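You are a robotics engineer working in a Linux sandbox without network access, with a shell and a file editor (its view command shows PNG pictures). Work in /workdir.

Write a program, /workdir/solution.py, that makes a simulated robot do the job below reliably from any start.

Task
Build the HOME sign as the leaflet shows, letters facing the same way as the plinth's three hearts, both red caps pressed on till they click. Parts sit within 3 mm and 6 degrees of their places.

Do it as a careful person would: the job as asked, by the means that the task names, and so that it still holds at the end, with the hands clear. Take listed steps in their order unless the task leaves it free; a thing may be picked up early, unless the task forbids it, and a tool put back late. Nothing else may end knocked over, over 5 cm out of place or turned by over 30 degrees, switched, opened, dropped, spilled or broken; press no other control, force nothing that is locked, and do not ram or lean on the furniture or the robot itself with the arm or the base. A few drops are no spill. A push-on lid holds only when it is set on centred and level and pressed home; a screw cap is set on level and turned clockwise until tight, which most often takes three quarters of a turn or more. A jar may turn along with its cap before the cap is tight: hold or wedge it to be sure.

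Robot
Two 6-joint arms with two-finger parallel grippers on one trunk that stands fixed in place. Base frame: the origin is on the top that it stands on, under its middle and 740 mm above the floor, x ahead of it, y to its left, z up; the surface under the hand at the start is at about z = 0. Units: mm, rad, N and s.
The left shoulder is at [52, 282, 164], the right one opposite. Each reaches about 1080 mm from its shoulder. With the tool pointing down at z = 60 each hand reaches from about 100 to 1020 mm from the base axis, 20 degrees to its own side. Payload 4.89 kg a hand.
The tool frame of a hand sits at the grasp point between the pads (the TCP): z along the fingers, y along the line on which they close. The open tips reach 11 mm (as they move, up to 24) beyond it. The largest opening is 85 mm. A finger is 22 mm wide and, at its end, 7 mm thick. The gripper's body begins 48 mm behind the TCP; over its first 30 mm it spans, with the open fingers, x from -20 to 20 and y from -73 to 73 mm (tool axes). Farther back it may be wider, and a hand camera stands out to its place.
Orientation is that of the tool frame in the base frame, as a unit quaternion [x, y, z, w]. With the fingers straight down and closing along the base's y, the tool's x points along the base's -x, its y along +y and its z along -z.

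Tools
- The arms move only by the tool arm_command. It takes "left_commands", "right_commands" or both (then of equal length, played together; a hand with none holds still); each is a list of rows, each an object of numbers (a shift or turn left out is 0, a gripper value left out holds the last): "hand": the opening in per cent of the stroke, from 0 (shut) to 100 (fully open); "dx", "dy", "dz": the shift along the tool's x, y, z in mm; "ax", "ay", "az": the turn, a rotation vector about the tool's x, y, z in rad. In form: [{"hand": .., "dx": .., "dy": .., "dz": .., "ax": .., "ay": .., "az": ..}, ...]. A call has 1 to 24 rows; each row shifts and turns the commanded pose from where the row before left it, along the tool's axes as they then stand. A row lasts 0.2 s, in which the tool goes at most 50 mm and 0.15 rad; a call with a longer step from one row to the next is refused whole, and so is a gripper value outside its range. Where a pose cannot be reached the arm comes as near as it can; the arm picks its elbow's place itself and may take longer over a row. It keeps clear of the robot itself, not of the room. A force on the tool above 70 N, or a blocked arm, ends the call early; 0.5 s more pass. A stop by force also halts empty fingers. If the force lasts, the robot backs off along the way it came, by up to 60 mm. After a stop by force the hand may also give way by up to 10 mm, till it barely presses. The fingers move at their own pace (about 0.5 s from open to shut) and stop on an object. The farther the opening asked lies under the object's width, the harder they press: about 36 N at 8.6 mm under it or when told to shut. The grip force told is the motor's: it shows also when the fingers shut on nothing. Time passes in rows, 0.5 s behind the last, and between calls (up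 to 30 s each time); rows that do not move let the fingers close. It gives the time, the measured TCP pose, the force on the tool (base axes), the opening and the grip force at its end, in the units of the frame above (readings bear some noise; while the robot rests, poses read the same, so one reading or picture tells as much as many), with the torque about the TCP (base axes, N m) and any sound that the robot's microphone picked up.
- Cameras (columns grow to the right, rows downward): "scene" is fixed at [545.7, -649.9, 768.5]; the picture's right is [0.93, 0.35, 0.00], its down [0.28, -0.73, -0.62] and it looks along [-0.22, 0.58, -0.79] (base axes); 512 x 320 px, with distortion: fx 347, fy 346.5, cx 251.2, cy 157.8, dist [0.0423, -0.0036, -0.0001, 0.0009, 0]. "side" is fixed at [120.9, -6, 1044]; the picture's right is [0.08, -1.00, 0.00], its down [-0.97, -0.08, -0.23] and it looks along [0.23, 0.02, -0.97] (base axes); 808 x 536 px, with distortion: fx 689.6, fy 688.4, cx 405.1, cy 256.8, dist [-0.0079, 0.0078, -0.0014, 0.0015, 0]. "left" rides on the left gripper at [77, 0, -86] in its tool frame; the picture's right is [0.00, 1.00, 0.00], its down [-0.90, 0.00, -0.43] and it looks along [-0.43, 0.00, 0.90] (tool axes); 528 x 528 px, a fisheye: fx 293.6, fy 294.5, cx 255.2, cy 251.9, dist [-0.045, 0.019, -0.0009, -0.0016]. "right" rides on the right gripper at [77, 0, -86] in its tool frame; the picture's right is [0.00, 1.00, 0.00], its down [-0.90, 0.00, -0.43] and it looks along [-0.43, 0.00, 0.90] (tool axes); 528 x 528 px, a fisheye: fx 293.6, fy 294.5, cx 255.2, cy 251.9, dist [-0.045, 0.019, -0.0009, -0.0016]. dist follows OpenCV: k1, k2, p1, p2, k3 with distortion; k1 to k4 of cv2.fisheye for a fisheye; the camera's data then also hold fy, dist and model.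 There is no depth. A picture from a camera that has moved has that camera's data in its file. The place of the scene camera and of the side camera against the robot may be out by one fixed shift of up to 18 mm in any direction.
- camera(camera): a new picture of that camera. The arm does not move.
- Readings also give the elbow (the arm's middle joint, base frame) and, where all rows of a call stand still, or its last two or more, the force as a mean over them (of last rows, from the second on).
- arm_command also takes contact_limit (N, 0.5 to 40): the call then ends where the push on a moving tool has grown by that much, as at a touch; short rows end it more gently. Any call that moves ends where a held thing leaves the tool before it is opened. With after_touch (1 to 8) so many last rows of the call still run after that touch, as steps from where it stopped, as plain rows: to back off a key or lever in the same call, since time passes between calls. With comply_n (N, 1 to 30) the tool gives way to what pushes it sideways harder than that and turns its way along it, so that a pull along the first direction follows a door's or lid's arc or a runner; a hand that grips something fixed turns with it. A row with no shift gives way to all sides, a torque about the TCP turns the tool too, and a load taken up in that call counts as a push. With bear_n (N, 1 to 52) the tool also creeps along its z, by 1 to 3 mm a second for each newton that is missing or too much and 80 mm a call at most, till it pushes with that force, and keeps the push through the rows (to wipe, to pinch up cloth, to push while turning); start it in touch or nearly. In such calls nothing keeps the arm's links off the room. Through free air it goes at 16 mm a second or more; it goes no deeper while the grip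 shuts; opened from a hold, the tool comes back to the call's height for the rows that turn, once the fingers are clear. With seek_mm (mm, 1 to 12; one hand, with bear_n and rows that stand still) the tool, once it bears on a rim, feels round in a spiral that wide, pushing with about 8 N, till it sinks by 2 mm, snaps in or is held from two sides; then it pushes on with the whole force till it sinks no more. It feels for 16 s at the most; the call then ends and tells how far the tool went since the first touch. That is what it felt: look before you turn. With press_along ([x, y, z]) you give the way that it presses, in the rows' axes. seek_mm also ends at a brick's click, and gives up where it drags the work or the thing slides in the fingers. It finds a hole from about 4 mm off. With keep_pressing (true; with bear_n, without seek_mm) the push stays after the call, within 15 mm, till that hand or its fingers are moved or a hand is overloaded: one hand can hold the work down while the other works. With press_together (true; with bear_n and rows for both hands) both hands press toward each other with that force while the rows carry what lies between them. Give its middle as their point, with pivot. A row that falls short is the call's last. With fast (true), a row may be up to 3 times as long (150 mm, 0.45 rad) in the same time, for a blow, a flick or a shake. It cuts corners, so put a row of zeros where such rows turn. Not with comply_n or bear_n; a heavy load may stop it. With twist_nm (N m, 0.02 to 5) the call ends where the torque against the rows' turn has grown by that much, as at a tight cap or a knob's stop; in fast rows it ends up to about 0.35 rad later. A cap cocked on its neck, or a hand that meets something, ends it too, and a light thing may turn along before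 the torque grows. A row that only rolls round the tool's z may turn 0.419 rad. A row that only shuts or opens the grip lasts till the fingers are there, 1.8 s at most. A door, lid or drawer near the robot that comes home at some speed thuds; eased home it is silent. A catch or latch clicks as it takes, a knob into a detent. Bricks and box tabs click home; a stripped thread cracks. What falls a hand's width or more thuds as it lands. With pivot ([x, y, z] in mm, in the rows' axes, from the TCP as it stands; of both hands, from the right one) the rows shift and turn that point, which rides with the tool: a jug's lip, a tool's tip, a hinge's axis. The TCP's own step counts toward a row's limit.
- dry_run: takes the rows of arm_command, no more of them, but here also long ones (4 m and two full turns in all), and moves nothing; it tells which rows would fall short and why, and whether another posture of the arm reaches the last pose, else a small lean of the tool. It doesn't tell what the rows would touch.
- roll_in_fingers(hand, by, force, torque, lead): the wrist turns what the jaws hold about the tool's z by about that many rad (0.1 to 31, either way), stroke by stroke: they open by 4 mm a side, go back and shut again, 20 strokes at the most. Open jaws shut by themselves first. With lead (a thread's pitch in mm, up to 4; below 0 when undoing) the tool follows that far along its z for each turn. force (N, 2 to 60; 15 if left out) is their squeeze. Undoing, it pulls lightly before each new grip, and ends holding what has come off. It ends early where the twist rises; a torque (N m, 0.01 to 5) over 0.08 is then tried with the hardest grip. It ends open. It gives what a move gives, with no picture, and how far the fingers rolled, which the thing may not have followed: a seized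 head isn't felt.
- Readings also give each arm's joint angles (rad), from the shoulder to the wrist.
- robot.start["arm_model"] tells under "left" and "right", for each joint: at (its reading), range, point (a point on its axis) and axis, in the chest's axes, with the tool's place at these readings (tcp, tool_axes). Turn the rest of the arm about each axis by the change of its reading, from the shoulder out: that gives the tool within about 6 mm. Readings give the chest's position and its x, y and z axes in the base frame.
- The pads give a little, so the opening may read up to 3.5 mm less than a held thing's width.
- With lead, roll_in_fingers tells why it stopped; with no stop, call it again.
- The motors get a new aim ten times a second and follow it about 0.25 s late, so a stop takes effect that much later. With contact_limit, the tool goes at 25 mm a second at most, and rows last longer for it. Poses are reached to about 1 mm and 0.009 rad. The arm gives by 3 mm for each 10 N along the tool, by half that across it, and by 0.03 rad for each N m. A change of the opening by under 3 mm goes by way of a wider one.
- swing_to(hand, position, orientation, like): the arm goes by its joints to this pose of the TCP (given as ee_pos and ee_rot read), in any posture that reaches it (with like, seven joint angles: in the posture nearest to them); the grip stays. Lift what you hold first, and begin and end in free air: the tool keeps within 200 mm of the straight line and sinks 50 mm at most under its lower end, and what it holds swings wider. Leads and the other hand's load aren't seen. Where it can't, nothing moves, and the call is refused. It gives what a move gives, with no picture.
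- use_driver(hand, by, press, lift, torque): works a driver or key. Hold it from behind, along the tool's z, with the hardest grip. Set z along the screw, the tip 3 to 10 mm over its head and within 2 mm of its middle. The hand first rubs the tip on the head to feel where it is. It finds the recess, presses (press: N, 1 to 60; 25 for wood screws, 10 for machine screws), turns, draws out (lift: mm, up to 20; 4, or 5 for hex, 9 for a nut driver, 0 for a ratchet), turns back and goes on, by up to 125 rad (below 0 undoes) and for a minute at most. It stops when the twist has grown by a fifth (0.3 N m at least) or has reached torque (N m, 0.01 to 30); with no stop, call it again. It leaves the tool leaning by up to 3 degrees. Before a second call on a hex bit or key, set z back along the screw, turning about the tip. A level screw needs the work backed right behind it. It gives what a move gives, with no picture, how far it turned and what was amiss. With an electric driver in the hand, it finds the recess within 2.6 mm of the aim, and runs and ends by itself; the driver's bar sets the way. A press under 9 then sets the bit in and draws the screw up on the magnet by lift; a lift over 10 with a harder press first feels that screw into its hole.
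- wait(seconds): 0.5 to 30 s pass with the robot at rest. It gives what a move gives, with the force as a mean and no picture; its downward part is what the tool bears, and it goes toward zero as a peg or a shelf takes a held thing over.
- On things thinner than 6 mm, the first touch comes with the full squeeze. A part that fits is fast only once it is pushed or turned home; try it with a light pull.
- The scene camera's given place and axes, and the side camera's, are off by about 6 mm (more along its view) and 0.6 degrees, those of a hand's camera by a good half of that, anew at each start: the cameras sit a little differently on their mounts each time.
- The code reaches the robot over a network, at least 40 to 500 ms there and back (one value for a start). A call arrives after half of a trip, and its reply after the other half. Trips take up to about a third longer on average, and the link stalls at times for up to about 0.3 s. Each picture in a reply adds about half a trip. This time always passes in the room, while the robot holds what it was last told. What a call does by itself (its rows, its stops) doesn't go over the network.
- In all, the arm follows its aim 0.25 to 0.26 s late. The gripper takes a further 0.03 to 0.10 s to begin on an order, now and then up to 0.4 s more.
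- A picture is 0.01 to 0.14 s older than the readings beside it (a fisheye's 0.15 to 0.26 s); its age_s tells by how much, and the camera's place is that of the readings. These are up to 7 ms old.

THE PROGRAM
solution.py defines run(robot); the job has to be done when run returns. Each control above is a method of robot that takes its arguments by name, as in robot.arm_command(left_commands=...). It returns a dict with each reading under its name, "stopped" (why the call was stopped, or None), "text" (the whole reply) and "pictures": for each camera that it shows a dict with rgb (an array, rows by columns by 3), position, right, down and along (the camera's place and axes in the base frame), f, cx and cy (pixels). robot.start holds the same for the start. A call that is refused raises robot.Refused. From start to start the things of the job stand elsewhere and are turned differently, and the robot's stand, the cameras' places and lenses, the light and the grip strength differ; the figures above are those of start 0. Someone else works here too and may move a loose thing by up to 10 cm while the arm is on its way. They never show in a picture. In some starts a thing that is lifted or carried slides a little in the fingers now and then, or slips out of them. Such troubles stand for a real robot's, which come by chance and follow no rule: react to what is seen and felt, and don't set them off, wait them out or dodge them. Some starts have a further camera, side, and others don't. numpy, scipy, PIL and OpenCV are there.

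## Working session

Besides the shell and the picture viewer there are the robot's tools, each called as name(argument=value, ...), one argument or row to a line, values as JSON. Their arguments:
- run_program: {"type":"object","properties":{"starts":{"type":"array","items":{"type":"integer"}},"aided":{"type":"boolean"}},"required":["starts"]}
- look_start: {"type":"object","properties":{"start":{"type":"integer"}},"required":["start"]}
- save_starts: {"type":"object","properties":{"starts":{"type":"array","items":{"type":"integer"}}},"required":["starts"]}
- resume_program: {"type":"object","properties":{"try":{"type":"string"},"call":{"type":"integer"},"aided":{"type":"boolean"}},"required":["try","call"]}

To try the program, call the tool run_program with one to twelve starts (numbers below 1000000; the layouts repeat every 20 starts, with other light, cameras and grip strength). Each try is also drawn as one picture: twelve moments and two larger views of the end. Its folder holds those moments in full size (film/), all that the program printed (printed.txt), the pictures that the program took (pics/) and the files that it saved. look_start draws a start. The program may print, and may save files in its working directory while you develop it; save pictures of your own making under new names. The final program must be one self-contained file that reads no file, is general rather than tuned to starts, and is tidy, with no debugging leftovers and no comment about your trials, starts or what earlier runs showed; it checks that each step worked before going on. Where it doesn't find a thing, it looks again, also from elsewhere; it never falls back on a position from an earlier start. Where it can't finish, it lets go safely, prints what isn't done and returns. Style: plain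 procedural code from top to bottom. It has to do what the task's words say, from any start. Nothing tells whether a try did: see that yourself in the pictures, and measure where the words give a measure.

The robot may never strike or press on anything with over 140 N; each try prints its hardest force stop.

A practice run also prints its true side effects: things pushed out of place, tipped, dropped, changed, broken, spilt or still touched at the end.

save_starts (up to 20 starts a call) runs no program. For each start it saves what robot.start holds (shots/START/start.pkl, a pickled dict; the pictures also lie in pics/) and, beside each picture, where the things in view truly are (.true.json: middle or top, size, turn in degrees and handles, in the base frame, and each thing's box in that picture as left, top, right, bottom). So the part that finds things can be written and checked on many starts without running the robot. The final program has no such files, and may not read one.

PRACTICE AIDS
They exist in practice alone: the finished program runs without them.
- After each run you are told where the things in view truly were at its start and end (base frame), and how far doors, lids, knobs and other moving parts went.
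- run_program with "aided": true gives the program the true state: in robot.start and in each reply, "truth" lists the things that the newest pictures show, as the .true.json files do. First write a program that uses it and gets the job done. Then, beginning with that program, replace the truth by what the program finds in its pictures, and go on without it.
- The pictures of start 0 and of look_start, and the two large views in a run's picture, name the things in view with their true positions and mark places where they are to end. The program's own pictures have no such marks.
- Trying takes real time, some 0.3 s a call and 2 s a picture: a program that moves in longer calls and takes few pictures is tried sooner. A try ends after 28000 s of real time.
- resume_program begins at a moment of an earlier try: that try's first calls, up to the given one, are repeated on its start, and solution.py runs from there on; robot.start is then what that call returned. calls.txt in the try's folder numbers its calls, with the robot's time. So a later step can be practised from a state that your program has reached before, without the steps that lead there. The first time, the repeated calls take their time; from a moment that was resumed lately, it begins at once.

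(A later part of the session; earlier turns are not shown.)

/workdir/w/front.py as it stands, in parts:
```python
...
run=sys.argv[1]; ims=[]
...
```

run_program(
  starts=[254,255,256,257,258,259,260,261,262,263],
)

```text
start 254: the program ran to its end; ended at 636 s after 419 calls; force stops 0; side effects: none; picture: runs/045_start254/film.png
truly, at the start (base frame, mm): sign plinth middle [265.0, -105.0, 50.0], turned -90.0 degrees; black letter block middle [160.0, -89.0, 22.0], turned 107.0 degrees; white letter block middle [429.0, -99.0, 22.0], turned 1.0 degrees; blue letter block middle [145.0, -2.0, 22.0], turned 82.0 degrees; purple letter block middle [262.0, 289.0, 27.0], turned 86.0 degrees; sign rail middle [322.0, -400.0, 19.0], turned -90.0 degrees; red dowel cap middle [187.0, -215.0, 10.0], turned -7.0 degrees; red dowel cap middle [282.0, -507.0, 15.0], turned -160.0 degrees; sign leaflet middle [588.0, -105.0, 133.0], turned -90.0 degrees; letter tray middle [276.0, 202.0, 8.0], turned -90.0 degrees; rail tray middle [312.0, -400.0, 8.0], turned -90.0 degrees
truly, at the end (base frame, mm): sign plinth middle [266.0, -105.0, 50.0], turned -90.0 degrees; black letter block middle [266.0, -26.0, 56.0], turned -90.0 degrees; white letter block middle [266.0, -78.0, 56.0], turned -90.0 degrees; blue letter block middle [265.0, -130.0, 56.0], turned -90.0 degrees; purple letter block middle [265.0, -182.0, 56.0], turned -90.0 degrees; sign rail middle [265.0, -105.0, 84.0], turned -91.0 degrees; red dowel cap middle [266.0, -27.0, 101.0], turned -1.0 degrees; red dowel cap middle [265.0, -183.0, 101.0], turned -161.0 degrees; sign leaflet middle [588.0, -105.0, 133.0], turned -90.0 degrees; rail tray middle [312.0, -400.0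, 8.0], turned -90.0 degrees
the sign is built

start 255: the program ran to its end; ended at 541 s after 413 calls; force stops 0; side effects: none; picture: runs/045_start255/film.png
truly, at the start (base frame, mm): sign plinth middle [432.0, -4.0, 50.0], turned 114.0 degrees; black letter block middle [275.0, 124.0, 22.0], turned 146.0 degrees; white letter block middle [282.0, 337.0, 27.0], turned 86.0 degrees; blue letter block middle [157.0, 14.0, 22.0], turned 174.0 degrees; purple letter block middle [456.0, 433.0, 27.0], turned -171.0 degrees; sign rail middle [190.0, -84.0, 6.0], turned 22.0 degrees; red dowel cap middle [225.0, -247.0, 15.0], turned 29.0 degrees; red dowel cap middle [230.0, 64.0, 10.0], turned -79.0 degrees; sign leaflet middle [642.0, -7.0, 133.0], turned -89.0 degrees; letter tray middle [337.0, 325.0, 8.0], turned -85.0 degrees; rail tray middle [350.0, -295.0, 8.0], turned -90.0 degrees
truly, at the end (base frame, mm): sign plinth middle [406.0, 43.0, 50.0], turned 115.0 degrees; black letter block middle [438.0, -28.0, 56.0], turned 115.0 degrees; white letter block middle [417.0, 20.0, 56.0], turned 114.0 degrees; blue letter block middle [395.0, 66.0, 56.0], turned 115.0 degrees; purple letter block middle [373.0, 113.0, 56.0], turned 115.0 degrees; sign rail middle [406.0, 43.0, 84.0], turned -65.0 degrees; red dowel cap middle [439.0, -28.0, 101.0], turned 29.0 degrees; red dowel cap middle [373.0, 114.0, 101.0], turned -90.0 degrees; letter tray middle [337.0, 325.0, 8.0], turned -85.0 degrees; sign leaflet middle [642.0, -7.0, 133.0], turned -89.0 degrees
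the sign is built

start 256: the program ran to its end; ended at 569 s after 408 calls; force stops 0; side effects: none; picture: runs/045_start256/film.png
truly, at the start (base frame, mm): sign plinth middle [322.0, 236.0, 50.0], turned -11.0 degrees; black letter block middle [366.0, 128.0, 22.0], turned 20.0 degrees; white letter block middle [402.0, 595.0, 27.0], turned 130.0 degrees; blue letter block middle [354.0, 501.0, 27.0], turned 154.0 degrees; purple letter block middle [266.0, 577.0, 27.0], turned -89.0 degrees; sign rail middle [332.0, -158.0, 19.0], turned -120.0 degrees; red dowel cap middle [265.0, 125.0, 10.0], turned 43.0 degrees; red dowel cap middle [284.0, -30.0, 15.0], turned -2.0 degrees; sign leaflet middle [642.0, 229.0, 133.0], turned -92.0 degrees; folded teal t-shirt middle [302.0, 1185.0, 31.0], turned -89.0 degrees; rail tray middle [312.0, -128.0, 8.0], turned -116.0 degrees; folded teal t-shirt middle [305.0, 1189.0, 10.0], turned -91.0 degrees
truly, at the end (base frame, mm): sign plinth middle [321.0, 237.0, 50.0], turned -11.0 degrees; black letter block middle [244.0, 252.0, 56.0], turned -11.0 degrees; white letter block middle [296.0, 243.0, 56.0], turned -11.0 degrees; blue letter block middle [346.0, 231.0, 56.0], turned -11.0 degrees; purple letter block middle [397.0, 222.0, 56.0], turned -11.0 degrees; sign rail middle [321.0, 236.0, 84.0], turned -11.0 degrees; red dowel cap middle [245.0, 252.0, 101.0], turned 37.0 degrees; red dowel cap middle [398.0, 222.0, 101.0], turned -6.0 degrees; sign leaflet middle [642.0, 229.0, 133.0], turned -92.0 degrees; rail tray middle [312.0, -128.0, 8.0], turned -116.0 degrees
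the sign is built

start 257: the program ran to its end; ended at 719 s after 452 calls; force stops 0; side effects: none; picture: runs/045_start257/film.png
truly, at the start (base frame, mm): sign plinth middle [243.0, -173.0, 50.0], turned -180.0 degrees; black letter block middle [336.0, 166.0, 27.0], turned -63.0 degrees; white letter block middle [447.0, -222.0, 22.0], turned -72.0 degrees; blue letter block middle [211.0, 184.0, 27.0], turned -28.0 degrees; purple letter block middle [416.0, 209.0, 27.0], turned -18.0 degrees; sign rail middle [378.0, -529.0, 16.0], turned 151.0 degrees; red dowel cap middle [431.0, -157.0, 10.0], turned -116.0 degrees; red dowel cap middle [159.0, -286.0, 10.0], turned -31.0 degrees; rail tray middle [344.0, -493.0, 8.0], turned -100.0 degrees; sign leaflet middle [646.0, -170.0, 133.0], turned -89.0 degrees; letter tray middle [331.0, 122.0, 8.0], turned -80.0 degrees
truly, at the end (base frame, mm): sign plinth middle [243.0, -173.0, 50.0], turned 180.0 degrees; black letter block middle [321.0, -172.0, 56.0], turned 180.0 degrees; white letter block middle [269.0, -173.0, 56.0], turned 180.0 degrees; blue letter block middle [218.0, -172.0, 56.0], turned -180.0 degrees; purple letter block middle [166.0, -172.0, 56.0], turned -180.0 degrees; sign rail middle [243.0, -173.0, 84.0], turned 180.0 degrees; red dowel cap middle [321.0, -173.0, 101.0], turned -104.0 degrees; red dowel cap middle [165.0, -173.0, 101.0], turned -22.0 degrees; letter tray middle [331.0, 122.0, 8.0], turned -80.0 degrees
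the sign is built

start 258: the program ran to its end; ended at 608 s after 389 calls; force stops 0; side effects: none; picture: runs/045_start258/film.png
truly, at the start (base frame, mm): sign plinth middle [315.0, -55.0, 50.0], turned -90.0 degrees; black letter block middle [451.0, 293.0, 27.0], turned -79.0 degrees; white letter block middle [200.0, -45.0, 22.0], turned -29.0 degrees; blue letter block middle [431.0, 62.0, 22.0], turned -19.0 degrees; purple letter block middle [393.0, 365.0, 27.0], turned -152.0 degrees; sign rail middle [279.0, -324.0, 11.0], turned -47.0 degrees; red dowel cap middle [456.0, -192.0, 10.0], turned 121.0 degrees; red dowel cap middle [418.0, -427.0, 15.0], turned -178.0 degrees; sign leaflet middle [632.0, -86.0, 133.0], turned -90.0 degrees; letter tray middle [328.0, 284.0, 8.0], turned -78.0 degrees; rail tray middle [336.0, -372.0, 8.0], turned -94.0 degrees
truly, at the end (base frame, mm): sign plinth middle [316.0, -55.0, 50.0], turned -90.0 degrees; black letter block middle [315.0, 22.0, 56.0], turned -90.0 degrees; white letter block middle [316.0, -30.0, 56.0], turned -89.0 degrees; blue letter block middle [316.0, -81.0, 56.0], turned -90.0 degrees; purple letter block middle [317.0, -133.0, 56.0], turned -90.0 degrees; sign rail middle [315.0, -55.0, 84.0], turned -90.0 degrees; red dowel cap middle [315.0, 23.0, 101.0], turned 105.0 degrees; red dowel cap middle [316.0, -133.0, 101.0], turned -180.0 degrees; sign leaflet middle [632.0, -86.0, 133.0], turned -90.0 degrees; rail tray middle [336.0, -372.0, 8.0], turned -94.0 degrees
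the sign is built

start 259: the program ran to its end; ended at 719 s after 491 calls; force stops 0; side effects: none; picture: runs/045_start259/film.png
truly, at the start (base frame, mm): sign plinth middle [320.0, -18.0, 50.0], turned -89.0 degrees; black letter block middle [377.0, 214.0, 27.0], turned -88.0 degrees; white letter block middle [400.0, 289.0, 27.0], turned 85.0 degrees; blue letter block middle [480.0, 64.0, 22.0], turned -44.0 degrees; purple letter block middle [259.0, 359.0, 27.0], turned -117.0 degrees; sign rail middle [144.0, -127.0, 6.0], turned -125.0 degrees; red dowel cap middle [384.0, -395.0, 15.0], turned 20.0 degrees; red dowel cap middle [224.0, 40.0, 10.0], turned 0.0 degrees; sign leaflet middle [640.0, 65.0, 133.0], turned -90.0 degrees; letter tray middle [351.0, 306.0, 8.0], turned -89.0 degrees; rail tray middle [349.0, -324.0, 8.0], turned -83.0 degrees
truly, at the end (base frame, mm): sign plinth middle [320.0, -18.0, 50.0], turned -89.0 degrees; black letter block middle [319.0, 59.0, 56.0], turned -89.0 degrees; white letter block middle [319.0, 7.0, 56.0], turned -89.0 degrees; blue letter block middle [321.0, -44.0, 56.0], turned -89.0 degrees; purple letter block middle [322.0, -96.0, 56.0], turned -88.0 degrees; sign rail middle [320.0, -18.0, 84.0], turned -89.0 degrees; red dowel cap middle [322.0, -96.0, 101.0], turned 12.0 degrees; red dowel cap middle [318.0, 60.0, 101.0], turned 6.0 degrees; rail tray middle [349.0, -324.0, 8.0], turned -83.0 degrees; sign leaflet middle [640.0, 65.0, 133.0], turned -90.0 degrees
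the left hand did not arrive: it fell short
the sign is built

start 260: the program ran to its end; ended at 658 s after 399 calls; force stops 0; side effects: none; picture: runs/045_start260/film.png
truly, at the start (base frame, mm): sign plinth middle [315.0, -43.0, 50.0], turned -90.0 degrees; black letter block middle [346.0, 219.0, 27.0], turned -91.0 degrees; white letter block middle [355.0, 322.0, 27.0], turned 76.0 degrees; blue letter block middle [477.0, 31.0, 22.0], turned 43.0 degrees; purple letter block middle [435.0, 159.0, 27.0], turned -37.0 degrees; sign rail middle [379.0, -345.0, 19.0], turned 37.0 degrees; red dowel cap middle [427.0, -69.0, 10.0], turned -29.0 degrees; red dowel cap middle [231.0, -95.0, 10.0], turned 62.0 degrees; sign leaflet middle [639.0, -75.0, 133.0], turned -89.0 degrees; letter tray middle [361.0, 244.0, 8.0], turned -90.0 degrees
truly, at the end (base frame, mm): sign plinth middle [314.0, -43.0, 50.0], turned -90.0 degrees; black letter block middle [315.0, 35.0, 56.0], turned -90.0 degrees; white letter block middle [315.0, -18.0, 56.0], turned -90.0 degrees; blue letter block middle [314.0, -69.0, 56.0], turned -90.0 degrees; purple letter block middle [314.0, -121.0, 56.0], turned -90.0 degrees; sign rail middle [314.0, -43.0, 84.0], turned 90.0 degrees; red dowel cap middle [314.0, -121.0, 101.0], turned -35.0 degrees; red dowel cap middle [315.0, 35.0, 101.0], turned 62.0 degrees; sign leaflet middle [639.0, -75.0, 133.0], turned -89.0 degrees; rail tray middle [338.0, -386.0, 8.0], turned -100.0 degrees
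the sign is built

start 261: the program ran to its end; ended at 855 s after 527 calls; force stops 0; side effects: none; picture: runs/045_start261/film.png
truly, at the start (base frame, mm): sign plinth middle [315.0, -105.0, 50.0], turned -90.0 degrees; black letter block middle [481.0, -136.0, 22.0], turned 18.0 degrees; white letter block middle [358.0, 102.0, 27.0], turned -161.0 degrees; blue letter block middle [216.0, -28.0, 22.0], turned -81.0 degrees; purple letter block middle [230.0, 271.0, 27.0], turned 112.0 degrees; sign rail middle [405.0, -396.0, 19.0], turned 97.0 degrees; red dowel cap middle [235.0, -332.0, 15.0], turned -74.0 degrees; red dowel cap middle [252.0, -423.0, 15.0], turned 140.0 degrees; sign leaflet middle [638.0, -105.0, 133.0], turned -90.0 degrees; letter tray middle [350.0, 185.0, 8.0], turned -90.0 degrees; rail tray middle [358.0, -392.0, 8.0], turned -93.0 degrees
truly, at the end (base frame, mm): sign plinth middle [316.0, -105.0, 50.0], turned -90.0 degrees; black letter block middle [315.0, -27.0, 56.0], turned -90.0 degrees; white letter block middle [315.0, -79.0, 56.0], turned -89.0 degrees; blue letter block middle [315.0, -131.0, 56.0], turned -90.0 degrees; purple letter block middle [316.0, -184.0, 56.0], turned -90.0 degrees; sign rail middle [316.0, -105.0, 84.0], turned 90.0 degrees; red dowel cap middle [316.0, -183.0, 101.0], turned -81.0 degrees; red dowel cap middle [315.0, -27.0, 100.0], turned 133.0 degrees; letter tray middle [350.0, 185.0, 8.0], turned -90.0 degrees; sign leaflet middle [638.0, -105.0, 133.0], turned -90.0 degrees
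the right hand did not arrive: stopped in row 12 (right hand): the held thing left the tool; the commanded pose is now the measured one
the right hand did not arrive: stopped in row 24 (right hand): the held thing left the tool; the commanded pose is now the measured one
the E block is not where it was
the sign is built

start 262: the program ran to its end; ended at 897 s after 625 calls; force stops 0; side effects: none; picture: runs/045_start262/film.png
truly, at the start (base frame, mm): sign plinth middle [312.0, -212.0, 50.0], turned -91.0 degrees; black letter block middle [403.0, -152.0, 22.0], turned -92.0 degrees; white letter block middle [325.0, 40.0, 27.0], turned 118.0 degrees; blue letter block middle [469.0, -100.0, 22.0], turned 102.0 degrees; purple letter block middle [326.0, 172.0, 27.0], turned -53.0 degrees; sign rail middle [368.0, -564.0, 15.0], turned -48.0 degrees; red dowel cap middle [401.0, -267.0, 10.0], turned -127.0 degrees; red dowel cap middle [189.0, -174.0, 10.0], turned 36.0 degrees; sign leaflet middle [642.0, -256.0, 133.0], turned -90.0 degrees; rail tray middle [311.0, -535.0, 8.0], turned -95.0 degrees; letter tray middle [356.0, 112.0, 8.0], turned -88.0 degrees
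truly, at the end (base frame, mm): sign plinth middle [313.0, -212.0, 50.0], turned -91.0 degrees; black letter block middle [314.0, -134.0, 56.0], turned -91.0 degrees; white letter block middle [313.0, -185.0, 56.0], turned -91.0 degrees; blue letter block middle [313.0, -238.0, 56.0], turned -91.0 degrees; purple letter block middle [312.0, -289.0, 56.0], turned -91.0 degrees; sign rail middle [313.0, -212.0, 84.0], turned -90.0 degrees; red dowel cap middle [312.0, -290.0, 101.0], turned -138.0 degrees; red dowel cap middle [314.0, -134.0, 101.0], turned -147.0 degrees; sign leaflet middle [642.0, -256.0, 133.0], turned -90.0 degrees; letter tray middle [356.0, 112.0, 8.0], turned -88.0 degrees
the right hand was stopped: stopped in row 9 (right hand): the held thing left the tool; the commanded pose is now the measured one
the first cap has slipped out of the fingers
the left hand was stopped: stopped in row 1 (left hand): the held thing left the tool; the commanded pose is now the measured one
the right hand did not arrive: stopped in row 11 (right hand): the held thing left the tool; the commanded pose is now the measured one
the sign is built

start 263: the program ran to its end; ended at 592 s after 423 calls; force stops 0; side effects: none; picture: runs/045_start263/film.png
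truly, at the start (base frame, mm): sign plinth middle [224.0, -92.0, 50.0], turned -4.0 degrees; black letter block middle [470.0, 63.0, 27.0], turned -71.0 degrees; white letter block middle [384.0, 244.0, 27.0], turned 27.0 degrees; blue letter block middle [402.0, 148.0, 27.0], turned 98.0 degrees; purple letter block middle [280.0, 84.0, 27.0], turned -73.0 degrees; sign rail middle [327.0, -370.0, 18.0], turned 162.0 degrees; red dowel cap middle [315.0, -198.0, 10.0], turned -85.0 degrees; red dowel cap middle [201.0, -519.0, 15.0], turned -133.0 degrees; sign leaflet middle [645.0, -125.0, 133.0], turned -90.0 degrees; letter tray middle [357.0, 166.0, 8.0], turned -90.0 degrees; rail tray middle [349.0, -427.0, 8.0], turned -95.0 degrees
truly, at the end (base frame, mm): sign plinth middle [224.0, -92.0, 50.0], turned -4.0 degrees; black letter block middle [147.0, -86.0, 56.0], turned -4.0 degrees; white letter block middle [199.0, -90.0, 56.0], turned -4.0 degrees; blue letter block middle [251.0, -94.0, 56.0], turned -4.0 degrees; purple letter block middle [302.0, -98.0, 56.0], turned -4.0 degrees; sign rail middle [223.0, -92.0, 84.0], turned 176.0 degrees; red dowel cap middle [146.0, -87.0, 100.0], turned -111.0 degrees; red dowel cap middle [302.0, -98.0, 101.0], turned -164.0 degrees; sign leaflet middle [645.0, -125.0, 133.0], turned -90.0 degrees; rail tray middle [349.0, -427.0, 8.0], turned -95.0 degrees; letter tray middle [357.0, 166.0, 8.0], turned -90.0 degrees
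the sign is built
```

```bash
cd /workdir; cmp solution.py w/final_045.py; cat w/front.py
```

```text
# front.py RUN start:x,y,yaw ... -> a.png : the sign's front (or, failing that, its back), rectified from the try's own pictures
from dev import *
import json
run=sys.argv[1]; ims=[]
for a in sys.argv[2:]:
    s,v=a.split(':'); x,y,yaw=map(float,v.split(',')); T=pose((x,y,19),np.radians(yaw)*Z)
    fs=sorted(glob.glob(f'/workdir/runs/{run}_start{s}/pics/*.json'),key=lambda f:int(f.split('/')[-1].split('_')[0]))[-45:]
    best=[]
    for f in fs:
        L=json.load(open(f)); C=pose(L['position'],np.column_stack([L['right'],L['down'],L['along']]))
        u,w=np.meshgrid(np.arange(-120,120,.6),np.arange(75,-16,-.6)); P=apply(T,np.dstack([u,np.where(w>15,-22,-42.5)+0*u,w]))
        px=project(L,C,P); im=sample(cv2.imread(f[:-4]+'png'),px,cv2.INTER_CUBIC)
        e=apply(inverse(T),C[:3,3])-(0,-22,37); hidden=(im.max(2)<45)[30:100,90:].mean()
        g=im.astype(float)+8; red=(g[40:100,120:195,2]>1.6*g[40:100,120:195,1]).mean(); pur=(g[30:100,295:365,0]>1.2*g[30:100,295:365,1]).mean(); blue=(g[30:100,208:278,0]>1.2*g[30:100,208:278,2]).mean()
        best.append((-e[1]/np.linalg.norm(e)**1.5*(0.02+min(red,.15)/.15)*(0.05+min(pur,.3)/.3)*(0.05+min(blue,.3)/.3),im,f))
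    _,im,f=max(best,key=lambda b:b[0]); im=np.clip(im*(200/np.percentile(im,97)),0,255).astype(np.uint8)
    cv2.putText(im,s,(2,14),0,.5,(0,255,255),1); ims.append(im)
sheet(ims,3)
```

run_program(
  starts=[264,265,266,267,268,269,270,271,272,273],
)

```text
start 264: the program ran to its end; ended at 653 s after 502 calls; force stops 0; side effects: none; picture: runs/046_start264/film.png
truly, at the start (base frame, mm): sign plinth middle [336.0, 3.0, 50.0], turned -77.0 degrees; black letter block middle [210.0, -21.0, 22.0], turned -90.0 degrees; white letter block middle [447.0, 214.0, 27.0], turned -116.0 degrees; blue letter block middle [241.0, 420.0, 27.0], turned 11.0 degrees; purple letter block middle [218.0, 348.0, 27.0], turned 88.0 degrees; sign rail middle [283.0, -310.0, 11.0], turned 90.0 degrees; red dowel cap middle [396.0, -287.0, 15.0], turned -117.0 degrees; red dowel cap middle [408.0, -349.0, 15.0], turned 8.0 degrees; sign leaflet middle [628.0, -111.0, 133.0], turned -86.0 degrees; rail tray middle [336.0, -293.0, 8.0], turned -92.0 degrees; letter tray middle [324.0, 321.0, 8.0], turned -92.0 degrees
truly, at the end (base frame, mm): sign plinth middle [336.0, 3.0, 50.0], turned -77.0 degrees; black letter block middle [319.0, 78.0, 56.0], turned -77.0 degrees; white letter block middle [330.0, 28.0, 56.0], turned -77.0 degrees; blue letter block middle [342.0, -22.0, 56.0], turned -77.0 degrees; purple letter block middle [354.0, -73.0, 56.0], turned -77.0 degrees; sign rail middle [336.0, 3.0, 84.0], turned 103.0 degrees; red dowel cap middle [318.0, 78.0, 101.0], turned -123.0 degrees; red dowel cap middle [354.0, -73.0, 100.0], turned 13.0 degrees; rail tray middle [336.0, -293.0, 8.0], turned -92.0 degrees; sign leaflet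 middle [628.0, -111.0, 133.0], turned -86.0 degrees
the right hand was stopped: stopped in row 8 (right hand): the held thing left the tool; the commanded pose is now the measured one
the sign is built

start 265: the program ran to its end; ended at 726 s after 437 calls; force stops 0; side effects: none; picture: runs/046_start265/film.png
truly, at the start (base frame, mm): sign plinth middle [277.0, -147.0, 50.0], turned 24.0 degrees; black letter block middle [316.0, 229.0, 27.0], turned -59.0 degrees; white letter block middle [253.0, 141.0, 27.0], turned 21.0 degrees; blue letter block middle [476.0, -159.0, 22.0], turned -125.0 degrees; purple letter block middle [256.0, 286.0, 27.0], turned 81.0 degrees; sign rail middle [425.0, -365.0, 15.0], turned 122.0 degrees; red dowel cap middle [219.0, -348.0, 15.0], turned -174.0 degrees; red dowel cap middle [299.0, -379.0, 15.0], turned 174.0 degrees; sign leaflet middle [638.0, -105.0, 133.0], turned -90.0 degrees; letter tray middle [339.0, 209.0, 8.0], turned -103.0 degrees; rail tray middle [350.0, -395.0, 8.0], turned -90.0 degrees
truly, at the end (base frame, mm): sign plinth middle [278.0, -148.0, 50.0], turned 24.0 degrees; black letter block middle [207.0, -180.0, 56.0], turned 24.0 degrees; white letter block middle [254.0, -158.0, 56.0], turned 25.0 degrees; blue letter block middle [301.0, -137.0, 56.0], turned 24.0 degrees; purple letter block middle [349.0, -116.0, 56.0], turned 25.0 degrees; sign rail middle [279.0, -147.0, 84.0], turned 24.0 degrees; red dowel cap middle [207.0, -180.0, 101.0], turned 179.0 degrees; red dowel cap middle [349.0, -115.0, 101.0], turned 161.0 degrees; letter tray middle [339.0, 209.0, 8.0], turned -103.0 degrees; sign leaflet middle [638.0, -105.0, 133.0], turned -90.0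 degrees
the sign is built

start 266: the program ran to its end; ended at 648 s after 427 calls; force stops 0; side effects: none; picture: runs/046_start266/film.png
truly, at the start (base frame, mm): sign plinth middle [246.0, -52.0, 50.0], turned 8.0 degrees; black letter block middle [402.0, 340.0, 27.0], turned -167.0 degrees; white letter block middle [190.0, 81.0, 22.0], turned -142.0 degrees; blue letter block middle [237.0, 287.0, 27.0], turned -44.0 degrees; purple letter block middle [323.0, 375.0, 27.0], turned -38.0 degrees; sign rail middle [315.0, -388.0, 11.0], turned -179.0 degrees; red dowel cap middle [283.0, -305.0, 15.0], turned -178.0 degrees; red dowel cap middle [500.0, -126.0, 10.0], turned -96.0 degrees; sign leaflet middle [638.0, -5.0, 133.0], turned -90.0 degrees; rail tray middle [331.0, -319.0, 8.0], turned -86.0 degrees; letter tray middle [360.0, 278.0, 8.0], turned -92.0 degrees
truly, at the end (base frame, mm): sign plinth middle [246.0, -52.0, 50.0], turned 8.0 degrees; black letter block middle [169.0, -63.0, 56.0], turned 8.0 degrees; white letter block middle [220.0, -56.0, 56.0], turned 8.0 degrees; blue letter block middle [272.0, -48.0, 56.0], turned 8.0 degrees; purple letter block middle [322.0, -41.0, 56.0], turned 8.0 degrees; sign rail middle [246.0, -52.0, 84.0], turned -173.0 degrees; red dowel cap middle [169.0, -63.0, 101.0], turned 176.0 degrees; red dowel cap middle [323.0, -42.0, 102.0], turned -114.0 degrees; rail tray middle [331.0, -319.0, 8.0], turned -86.0 degrees; sign leaflet middle [638.0, -5.0, 133.0], turned -90.0 degrees
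the sign is built

start 267: the program ran to its end; ended at 610 s after 439 calls; force stops 0; side effects: none; picture: runs/046_start267/film.png
truly, at the start (base frame, mm): sign plinth middle [368.0, -110.0, 50.0], turned -12.0 degrees; black letter block middle [318.0, 147.0, 27.0], turned 155.0 degrees; white letter block middle [352.0, 316.0, 27.0], turned 139.0 degrees; blue letter block middle [255.0, 5.0, 22.0], turned -49.0 degrees; purple letter block middle [257.0, 294.0, 27.0], turned 41.0 degrees; sign rail middle [315.0, -457.0, 16.0], turned 15.0 degrees; red dowel cap middle [230.0, -310.0, 15.0], turned -88.0 degrees; red dowel cap middle [208.0, -355.0, 15.0], turned -130.0 degrees; sign leaflet middle [644.0, -44.0, 133.0], turned -90.0 degrees; rail tray middle [352.0, -385.0, 8.0], turned -89.0 degrees
truly, at the end (base frame, mm): sign plinth middle [368.0, -110.0, 50.0], turned -12.0 degrees; black letter block middle [291.0, -95.0, 56.0], turned -11.0 degrees; white letter block middle [343.0, -105.0, 56.0], turned -12.0 degrees; blue letter block middle [394.0, -116.0, 56.0], turned -12.0 degrees; purple letter block middle [444.0, -125.0, 56.0], turned -11.0 degrees; sign rail middle [368.0, -110.0, 84.0], turned -12.0 degrees; red dowel cap middle [444.0, -126.0, 101.0], turned -82.0 degrees; red dowel cap middle [292.0, -95.0, 101.0], turned -129.0 degrees; sign leaflet middle [644.0, -44.0, 133.0], turned -90.0 degrees; rail tray middle [352.0, -385.0, 8.0], turned -89.0 degrees
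the sign is built

start 268: the program ran to its end; ended at 673 s after 399 calls; force stops 0; side effects: none; picture: runs/046_start268/film.png
truly, at the start (base frame, mm): sign plinth middle [386.0, 40.0, 50.0], turned 3.0 degrees; black letter block middle [159.0, 113.0, 22.0], turned 160.0 degrees; white letter block middle [252.0, 258.0, 27.0], turned 59.0 degrees; blue letter block middle [394.0, 276.0, 27.0], turned 0.0 degrees; purple letter block middle [290.0, 366.0, 27.0], turned -55.0 degrees; sign rail middle [324.0, -93.0, 6.0], turned -18.0 degrees; red dowel cap middle [256.0, -385.0, 15.0], turned 93.0 degrees; red dowel cap middle [490.0, -209.0, 15.0], turned -14.0 degrees; sign leaflet middle [647.0, 12.0, 133.0], turned -90.0 degrees; rail tray middle [365.0, -298.0, 8.0], turned -90.0 degrees; letter tray middle [329.0, 269.0, 8.0], turned -93.0 degrees
truly, at the end (base frame, mm): sign plinth middle [386.0, 40.0, 50.0], turned 3.0 degrees; black letter block middle [309.0, 37.0, 56.0], turned 4.0 degrees; white letter block middle [360.0, 39.0, 56.0], turned 3.0 degrees; blue letter block middle [412.0, 41.0, 56.0], turned 3.0 degrees; purple letter block middle [463.0, 44.0, 56.0], turned 2.0 degrees; sign rail middle [386.0, 41.0, 84.0], turned 3.0 degrees; red dowel cap middle [308.0, 36.0, 101.0], turned 86.0 degrees; red dowel cap middle [464.0, 44.0, 101.0], turned -25.0 degrees; rail tray middle [365.0, -298.0, 8.0], turned -90.0 degrees; sign leaflet middle [647.0, 12.0, 133.0], turned -90.0 degrees
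the sign is built

start 269: the program ran to its end; ended at 687 s after 466 calls; force stops 0; side effects: none; picture: runs/046_start269/film.png
truly, at the start (base frame, mm): sign plinth middle [191.0, -182.0, 50.0], turned 163.0 degrees; black letter block middle [170.0, 178.0, 27.0], turned 44.0 degrees; white letter block middle [397.0, -21.0, 22.0], turned -93.0 degrees; blue letter block middle [360.0, 141.0, 27.0], turned 89.0 degrees; purple letter block middle [267.0, 285.0, 27.0], turned -129.0 degrees; sign rail middle [339.0, -486.0, 19.0], turned -105.0 degrees; red dowel cap middle [261.0, -36.0, 10.0], turned 31.0 degrees; red dowel cap middle [420.0, -250.0, 10.0], turned -161.0 degrees; sign leaflet middle [569.0, -238.0, 133.0], turned -90.0 degrees; rail tray middle [295.0, -481.0, 8.0], turned -90.0 degrees; letter tray middle [262.0, 182.0, 8.0], turned -98.0 degrees
truly, at the end (base frame, mm): sign plinth middle [191.0, -181.0, 50.0], turned 163.0 degrees; black letter block middle [266.0, -203.0, 56.0], turned 163.0 degrees; white letter block middle [216.0, -189.0, 56.0], turned 163.0 degrees; blue letter block middle [166.0, -173.0, 56.0], turned 163.0 degrees; purple letter block middle [117.0, -158.0, 56.0], turned 163.0 degrees; sign rail middle [191.0, -182.0, 84.0], turned -17.0 degrees; red dowel cap middle [266.0, -204.0, 100.0], turned -138.0 degrees; red dowel cap middle [117.0, -159.0, 101.0], turned -161.0 degrees; letter tray middle [262.0, 182.0, 8.0], turned -98.0 degrees
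the first cap did not go onto its dowel
the sign is built

start 270: the program ran to its end; ended at 713 s after 419 calls; force stops 0; side effects: none; picture: runs/046_start270/film.png
truly, at the start (base frame, mm): sign plinth middle [214.0, -90.0, 50.0], turned 50.0 degrees; black letter block middle [398.0, 4.0, 22.0], turned -126.0 degrees; white letter block middle [330.0, 243.0, 27.0], turned -63.0 degrees; blue letter block middle [406.0, -161.0, 22.0], turned -93.0 degrees; purple letter block middle [222.0, 126.0, 27.0], turned -177.0 degrees; sign rail middle [333.0, -356.0, 17.0], turned -151.0 degrees; red dowel cap middle [280.0, -460.0, 15.0], turned 94.0 degrees; red dowel cap middle [208.0, -425.0, 15.0], turned -110.0 degrees; sign leaflet middle [589.0, -82.0, 133.0], turned -90.0 degrees; rail tray middle [311.0, -381.0, 8.0], turned -88.0 degrees; letter tray middle [303.0, 222.0, 8.0], turned -94.0 degrees
truly, at the end (base frame, mm): sign plinth middle [215.0, -90.0, 50.0], turned 50.0 degrees; black letter block middle [166.0, -150.0, 56.0], turned 50.0 degrees; white letter block middle [199.0, -110.0, 56.0], turned 50.0 degrees; blue letter block middle [232.0, -70.0, 56.0], turned 50.0 degrees; purple letter block middle [264.0, -31.0, 56.0], turned 50.0 degrees; sign rail middle [215.0, -91.0, 84.0], turned 50.0 degrees; red dowel cap middle [264.0, -30.0, 101.0], turned 94.0 degrees; red dowel cap middle [165.0, -150.0, 101.0], turned -104.0 degrees; letter tray middle [303.0, 222.0, 8.0], turned -94.0 degrees; sign leaflet middle [589.0, -82.0, 133.0], turned -90.0 degrees
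the sign is built

start 271: the program ran to its end; ended at 810 s after 555 calls; force stops 0; side effects: none; picture: runs/046_start271/film.png
truly, at the start (base frame, mm): sign plinth middle [145.0, -220.0, 50.0], turned 141.0 degrees; black letter block middle [436.0, 159.0, 27.0], turned 90.0 degrees; white letter block middle [452.0, 6.0, 27.0], turned -173.0 degrees; blue letter block middle [435.0, -125.0, 22.0], turned 156.0 degrees; purple letter block middle [222.0, 49.0, 27.0], turned 155.0 degrees; sign rail middle [342.0, -484.0, 19.0], turned 160.0 degrees; red dowel cap middle [341.0, -324.0, 10.0], turned 1.0 degrees; red dowel cap middle [445.0, -206.0, 10.0], turned 43.0 degrees; rail tray middle [318.0, -547.0, 8.0], turned -73.0 degrees; letter tray middle [337.0, 99.0, 8.0], turned -99.0 degrees; sign leaflet middle [643.0, -171.0, 133.0], turned -91.0 degrees
truly, at the end (base frame, mm): sign plinth middle [145.0, -220.0, 50.0], turned 141.0 degrees; black letter block middle [206.0, -269.0, 56.0], turned 141.0 degrees; white letter block middle [166.0, -236.0, 56.0], turned 141.0 degrees; blue letter block middle [124.0, -204.0, 56.0], turned 141.0 degrees; purple letter block middle [85.0, -171.0, 56.0], turned 141.0 degrees; sign rail middle [145.0, -219.0, 84.0], turned 141.0 degrees; red dowel cap middle [84.0, -171.0, 101.0], turned -6.0 degrees; red dowel cap middle [206.0, -269.0, 102.0], turned 52.0 degrees; sign leaflet middle [643.0, -171.0, 133.0], turned -91.0 degrees; letter tray middle [337.0, 99.0, 8.0], turned -99.0 degrees
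the sign is built

start 272: the program ran to its end; ended at 674 s after 418 calls; force stops 0; side effects: none; picture: runs/046_start272/film.png
truly, at the start (base frame, mm): sign plinth middle [191.0, -100.0, 50.0], turned 121.0 degrees; black letter block middle [372.0, 323.0, 27.0], turned 153.0 degrees; white letter block middle [377.0, 240.0, 27.0], turned 60.0 degrees; blue letter block middle [416.0, -10.0, 22.0], turned 145.0 degrees; purple letter block middle [299.0, 288.0, 27.0], turned -96.0 degrees; sign rail middle [310.0, -395.0, 19.0], turned -90.0 degrees; red dowel cap middle [361.0, -328.0, 15.0], turned 165.0 degrees; red dowel cap middle [357.0, -125.0, 10.0], turned -51.0 degrees; sign leaflet middle [588.0, -105.0, 133.0], turned -90.0 degrees; letter tray middle [298.0, 223.0, 8.0], turned -86.0 degrees; rail tray middle [300.0, -395.0, 8.0], turned -90.0 degrees
truly, at the end (base frame, mm): sign plinth middle [191.0, -100.0, 50.0], turned 121.0 degrees; black letter block middle [231.0, -167.0, 56.0], turned 120.0 degrees; white letter block middle [204.0, -123.0, 56.0], turned 120.0 degrees; blue letter block middle [178.0, -77.0, 56.0], turned 121.0 degrees; purple letter block middle [151.0, -33.0, 56.0], turned 121.0 degrees; sign rail middle [191.0, -100.0, 84.0], turned -59.0 degrees; red dowel cap middle [151.0, -33.0, 101.0], turned 163.0 degrees; red dowel cap middle [230.0, -167.0, 101.0], turned -51.0 degrees; sign leaflet middle [588.0, -105.0, 133.0], turned -90.0 degrees; rail tray middle [300.0, -395.0, 8.0], turned -90.0 degrees
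something is in the way beside the rail
the sign is built

start 273: the program ran to its end; ended at 661 s after 481 calls; force stops 0; side effects: none; picture: runs/046_start273/film.png
truly, at the start (base frame, mm): sign plinth middle [376.0, -133.0, 50.0], turned 153.0 degrees; black letter block middle [455.0, 245.0, 27.0], turned 174.0 degrees; white letter block middle [383.0, 226.0, 27.0], turned 90.0 degrees; blue letter block middle [257.0, 112.0, 27.0], turned -19.0 degrees; purple letter block middle [286.0, 224.0, 27.0], turned 169.0 degrees; sign rail middle [411.0, -365.0, 18.0], turned -143.0 degrees; red dowel cap middle [209.0, -134.0, 10.0], turned 136.0 degrees; red dowel cap middle [179.0, -399.0, 10.0], turned 7.0 degrees; sign leaflet middle [638.0, -105.0, 133.0], turned -90.0 degrees; letter tray middle [339.0, 235.0, 8.0], turned -78.0 degrees; rail tray middle [359.0, -393.0, 8.0], turned -92.0 degrees
truly, at the end (base frame, mm): sign plinth middle [376.0, -133.0, 50.0], turned 153.0 degrees; black letter block middle [445.0, -168.0, 56.0], turned 153.0 degrees; white letter block middle [400.0, -145.0, 56.0], turned 153.0 degrees; blue letter block middle [352.0, -121.0, 56.0], turned 153.0 degrees; purple letter block middle [307.0, -98.0, 56.0], turned 153.0 degrees; sign rail middle [377.0, -133.0, 84.0], turned 153.0 degrees; red dowel cap middle [307.0, -97.0, 101.0], turned 135.0 degrees; red dowel cap middle [446.0, -168.0, 100.0], turned 93.0 degrees; sign leaflet middle [638.0, -105.0, 133.0], turned -90.0 degrees; rail tray middle [359.0, -393.0, 8.0], turned -92.0 degrees
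the first cap did not go onto its dowel
the sign is built
```

```bash
cd /workdir; cat > w/measure.py <<'EOF'
import numpy as np
# start: plinth x y yaw | 4 blocks x y yaw | rail x y yaw | caps x y z
D='''254 266 -105 -90 266 -26 -90 266 -78 -90 265 -130 -90 265 -182 -90 265 -105 -91 266 -27 101 265 -183 101
255 406 43 115 438 -28 115 417 20 114 395 66 115 373 113 115 406 43 -65 439 -28 101 373 114 101
256 321 237 -11 244 252 -11 296 243 -11 346 231 -11 397 222 -11 321 236 -11 245 252 101 398 222 101
257 243 -173 180 321 -172 180 269 -173 180 218 -172 -180 166 -172 -180 243 -173 180 321 -173 101 165 -173 101
258 316 -55 -90 315 22 -90 316 -30 -89 316 -81 -90 317 -133 -90 315 -55 -90 315 23 101 316 -133 101
259 320 -18 -89 319 59 -89 319 7 -89 321 -44 -89 322 -96 -88 320 -18 -89 322 -96 101 318 60 101
260 314 -43 -90 315 35 -90 315 -18 -90 314 -69 -90 314 -121 -90 314 -43 90 314 -121 101 315 35 101
261 316 -105 -90 315 -27 -90 315 -79 -89 315 -131 -90 316 -184 -90 316 -105 90 316 -183 101 315 -27 100
262 313 -212 -91 314 -134 -91 313 -185 -91 313 -238 -91 312 -289 -91 313 -212 -90 312 -290 101 314 -134 101
263 224 -92 -4 147 -86 -4 199 -90 -4 251 -94 -4 302 -98 -4 223 -92 176 146 -87 100 302 -98 101
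264 336 3 -77 319 78 -77 330 28 -77 342 -22 -77 354 -73 -77 336 3 103 318 78 101 354 -73 100
265 278 -148 24 207 -180 24 254 -158 25 301 -137 24 349 -116 25 279 -147 24 207 -180 101 349 -115 101
266 246 -52 8 169 -63 8 220 -56 8 272 -48 8 322 -41 8 246 -52 -173 169 -63 101 323 -42 102
267 368 -110 -12 291 -95 -11 343 -105 -12 394 -116 -12 444 -125 -11 368 -110 -12 444 -126 101 292 -95 101
268 386 40 3 309 37 4 360 39 3 412 41 3 463 44 2 386 41 3 308 36 101 464 44 101
269 191 -181 163 266 -203 163 216 -189 163 166 -173 163 117 -158 163 191 -182 -17 266 -204 100 117 -159 101
270 215 -90 50 166 -150 50 199 -110 50 232 -70 50 264 -31 50 215 -91 50 264 -30 101 165 -150 101
271 145 -220 141 206 -269 141 166 -236 141 124 -204 141 85 -171 141 145 -219 141 84 -171 101 206 -269 102
272 191 -100 121 231 -167 120 204 -123 120 178 -77 121 151 -33 121 191 -100 -59 151 -33 101 230 -167 101
273 376 -133 153 445 -168 153 400 -145 153 352 -121 153 307 -98 153 377 -133 153 307 -97 101 446 -168 100'''
out=[];A={'045':[],'046':[]}
for l in D.split('\n'):
    s,*v=map(int,l.split()); v=np.array(v,float).reshape(-1,3); p=v[0]; u=np.array([np.cos(np.radians(p[2])),np.sin(np.radians(p[2]))])
    e=[np.linalg.norm(b[:2]-p[:2]-x*u) for b,x in zip(v[1:6],(-78,-26,26,78,0))]+[min(np.linalg.norm([*(c[:2]-p[:2]-x*u),c[2]-100.5]) for x in(-78,78)) for c in v[6:]]
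    a=[abs((b[2]-p[2]+180)%360-180) for b in v[1:5]]+[abs((v[5,2]-p[2]+90)%180-90)]
    out.append(f'{s}:{max(e):.1f}mm/{max(a):.0f}deg'); A['045' if s<264 else '046'].append('%d:%d,%d,%d'%(s,*p))
print(*out)
import subprocess,shutil
for r,a in A.items():
    subprocess.run(['python3','front.py',r,*a],cwd='/workdir/w'); shutil.copy('/workdir/w/a.png',f'/workdir/w/front_{r}.png')
import cv2
cv2.imwrite('/workdir/w/fronts.png',np.vstack([cv2.imread(f'/workdir/w/front_{r}.png') for r in A]))
EOF
python3 w/measure.py; cmp solution.py w/final_045.py
```

```text
254:1.4mm/1deg 255:1.0mm/1deg 256:1.2mm/0deg 257:1.4mm/0deg 258:1.4mm/1deg 259:1.1mm/1deg 260:1.4mm/0deg 261:1.1mm/1deg 262:1.1mm/1deg 263:1.1mm/0deg 264:1.2mm/0deg 265:1.4mm/1deg 266:1.7mm/1deg 267:1.4mm/1deg 268:1.4mm/1deg 269:1.1mm/0deg 270:1.4mm/0deg 271:1.6mm/0deg 272:1.3mm/1deg 273:1.0mm/0deg
```

View /workdir/w/fronts.png

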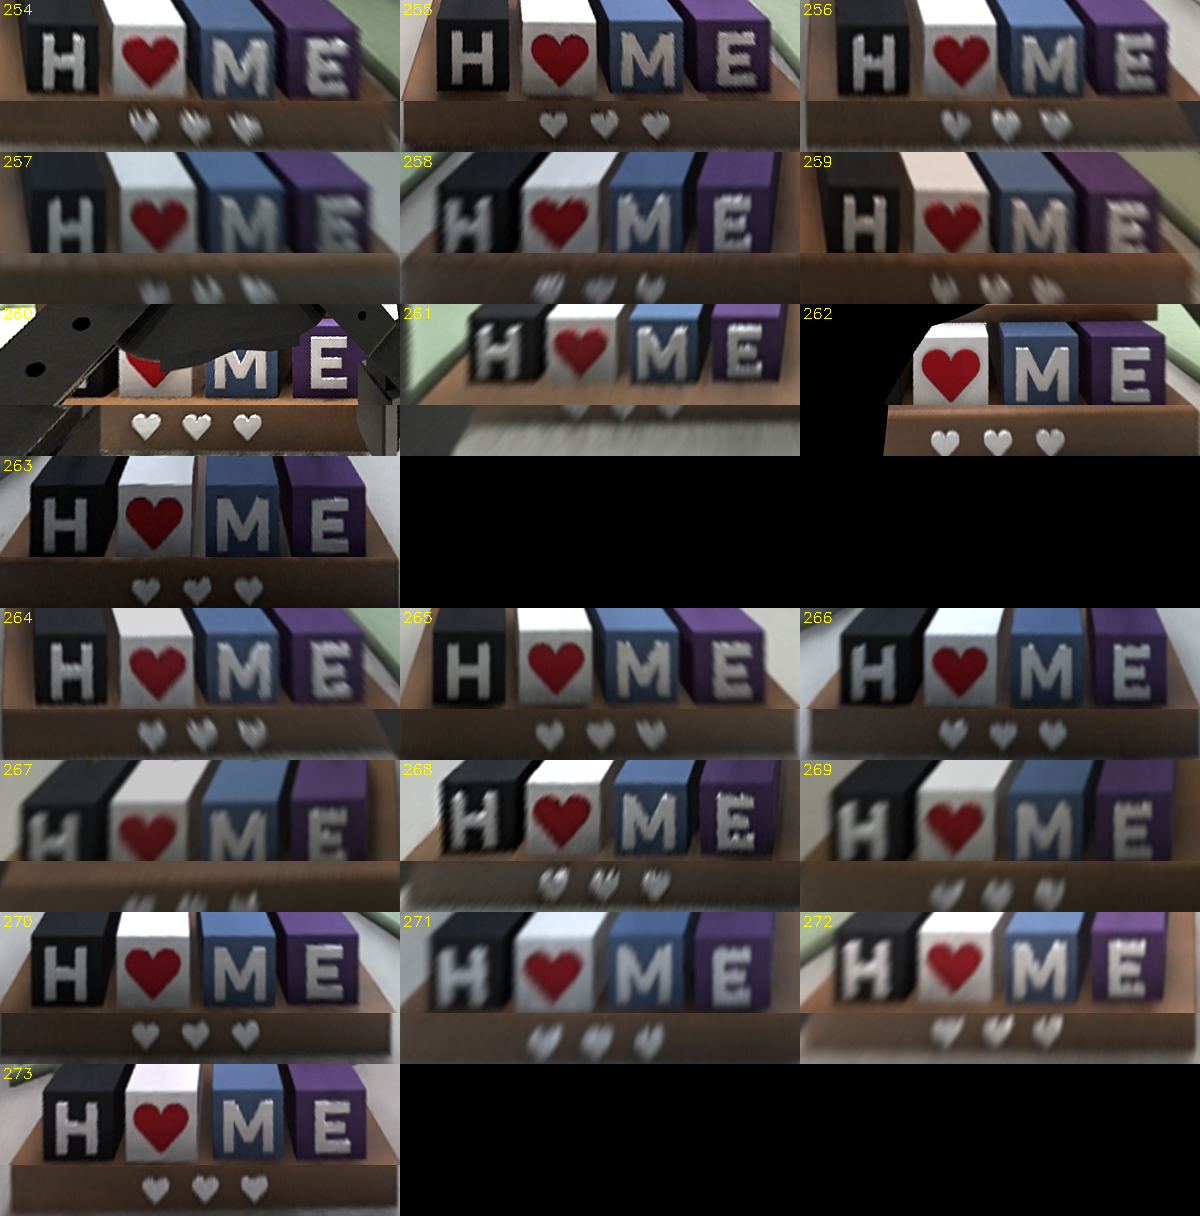

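```bash
cd /workdir; python3 - <<'EOF'
import cv2,glob,numpy as np
f=sorted(glob.glob('runs/045_start255/film/*.png')); f=[f[0],f[1],f[2]]; print(f)
cv2.imwrite('w/p255.png',np.hstack([cv2.resize(cv2.imread(x),(420,262)) for x in f]))
EOF
cmp solution.py w/final_045.py && cmp solution.py runs/046_start273/solution.py && echo same; grep -n "open(\|pickle\|truth\|print(\|TEST\|import " solution.py
```

```text
['runs/045_start255/film/00_0s.png', 'runs/045_start255/film/01_27s.png', 'runs/045_start255/film/02_56s.png']
same
6:import functools
7:import itertools
8:import re
9:from types import SimpleNamespace
11:import cv2
12:import numpy as np
13:from scipy.spatial.transform import Rotation
1727:        print(trouble)
1752:    print(f"not done: {', '.join(undone)} not in place" if undone else "the sign is built")
```

View /workdir/w/p255.png

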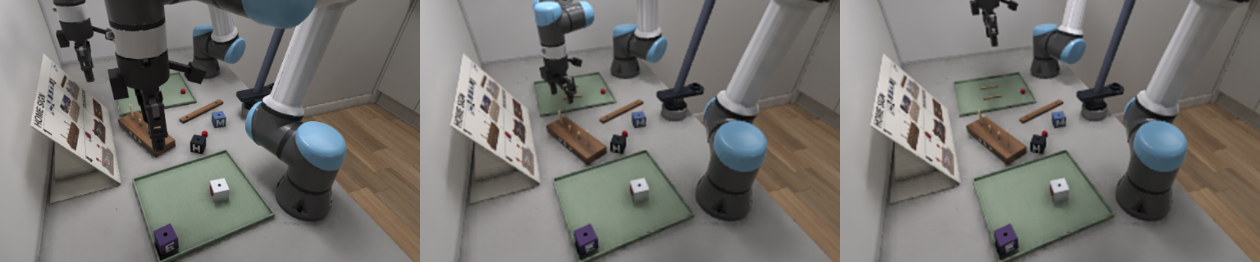

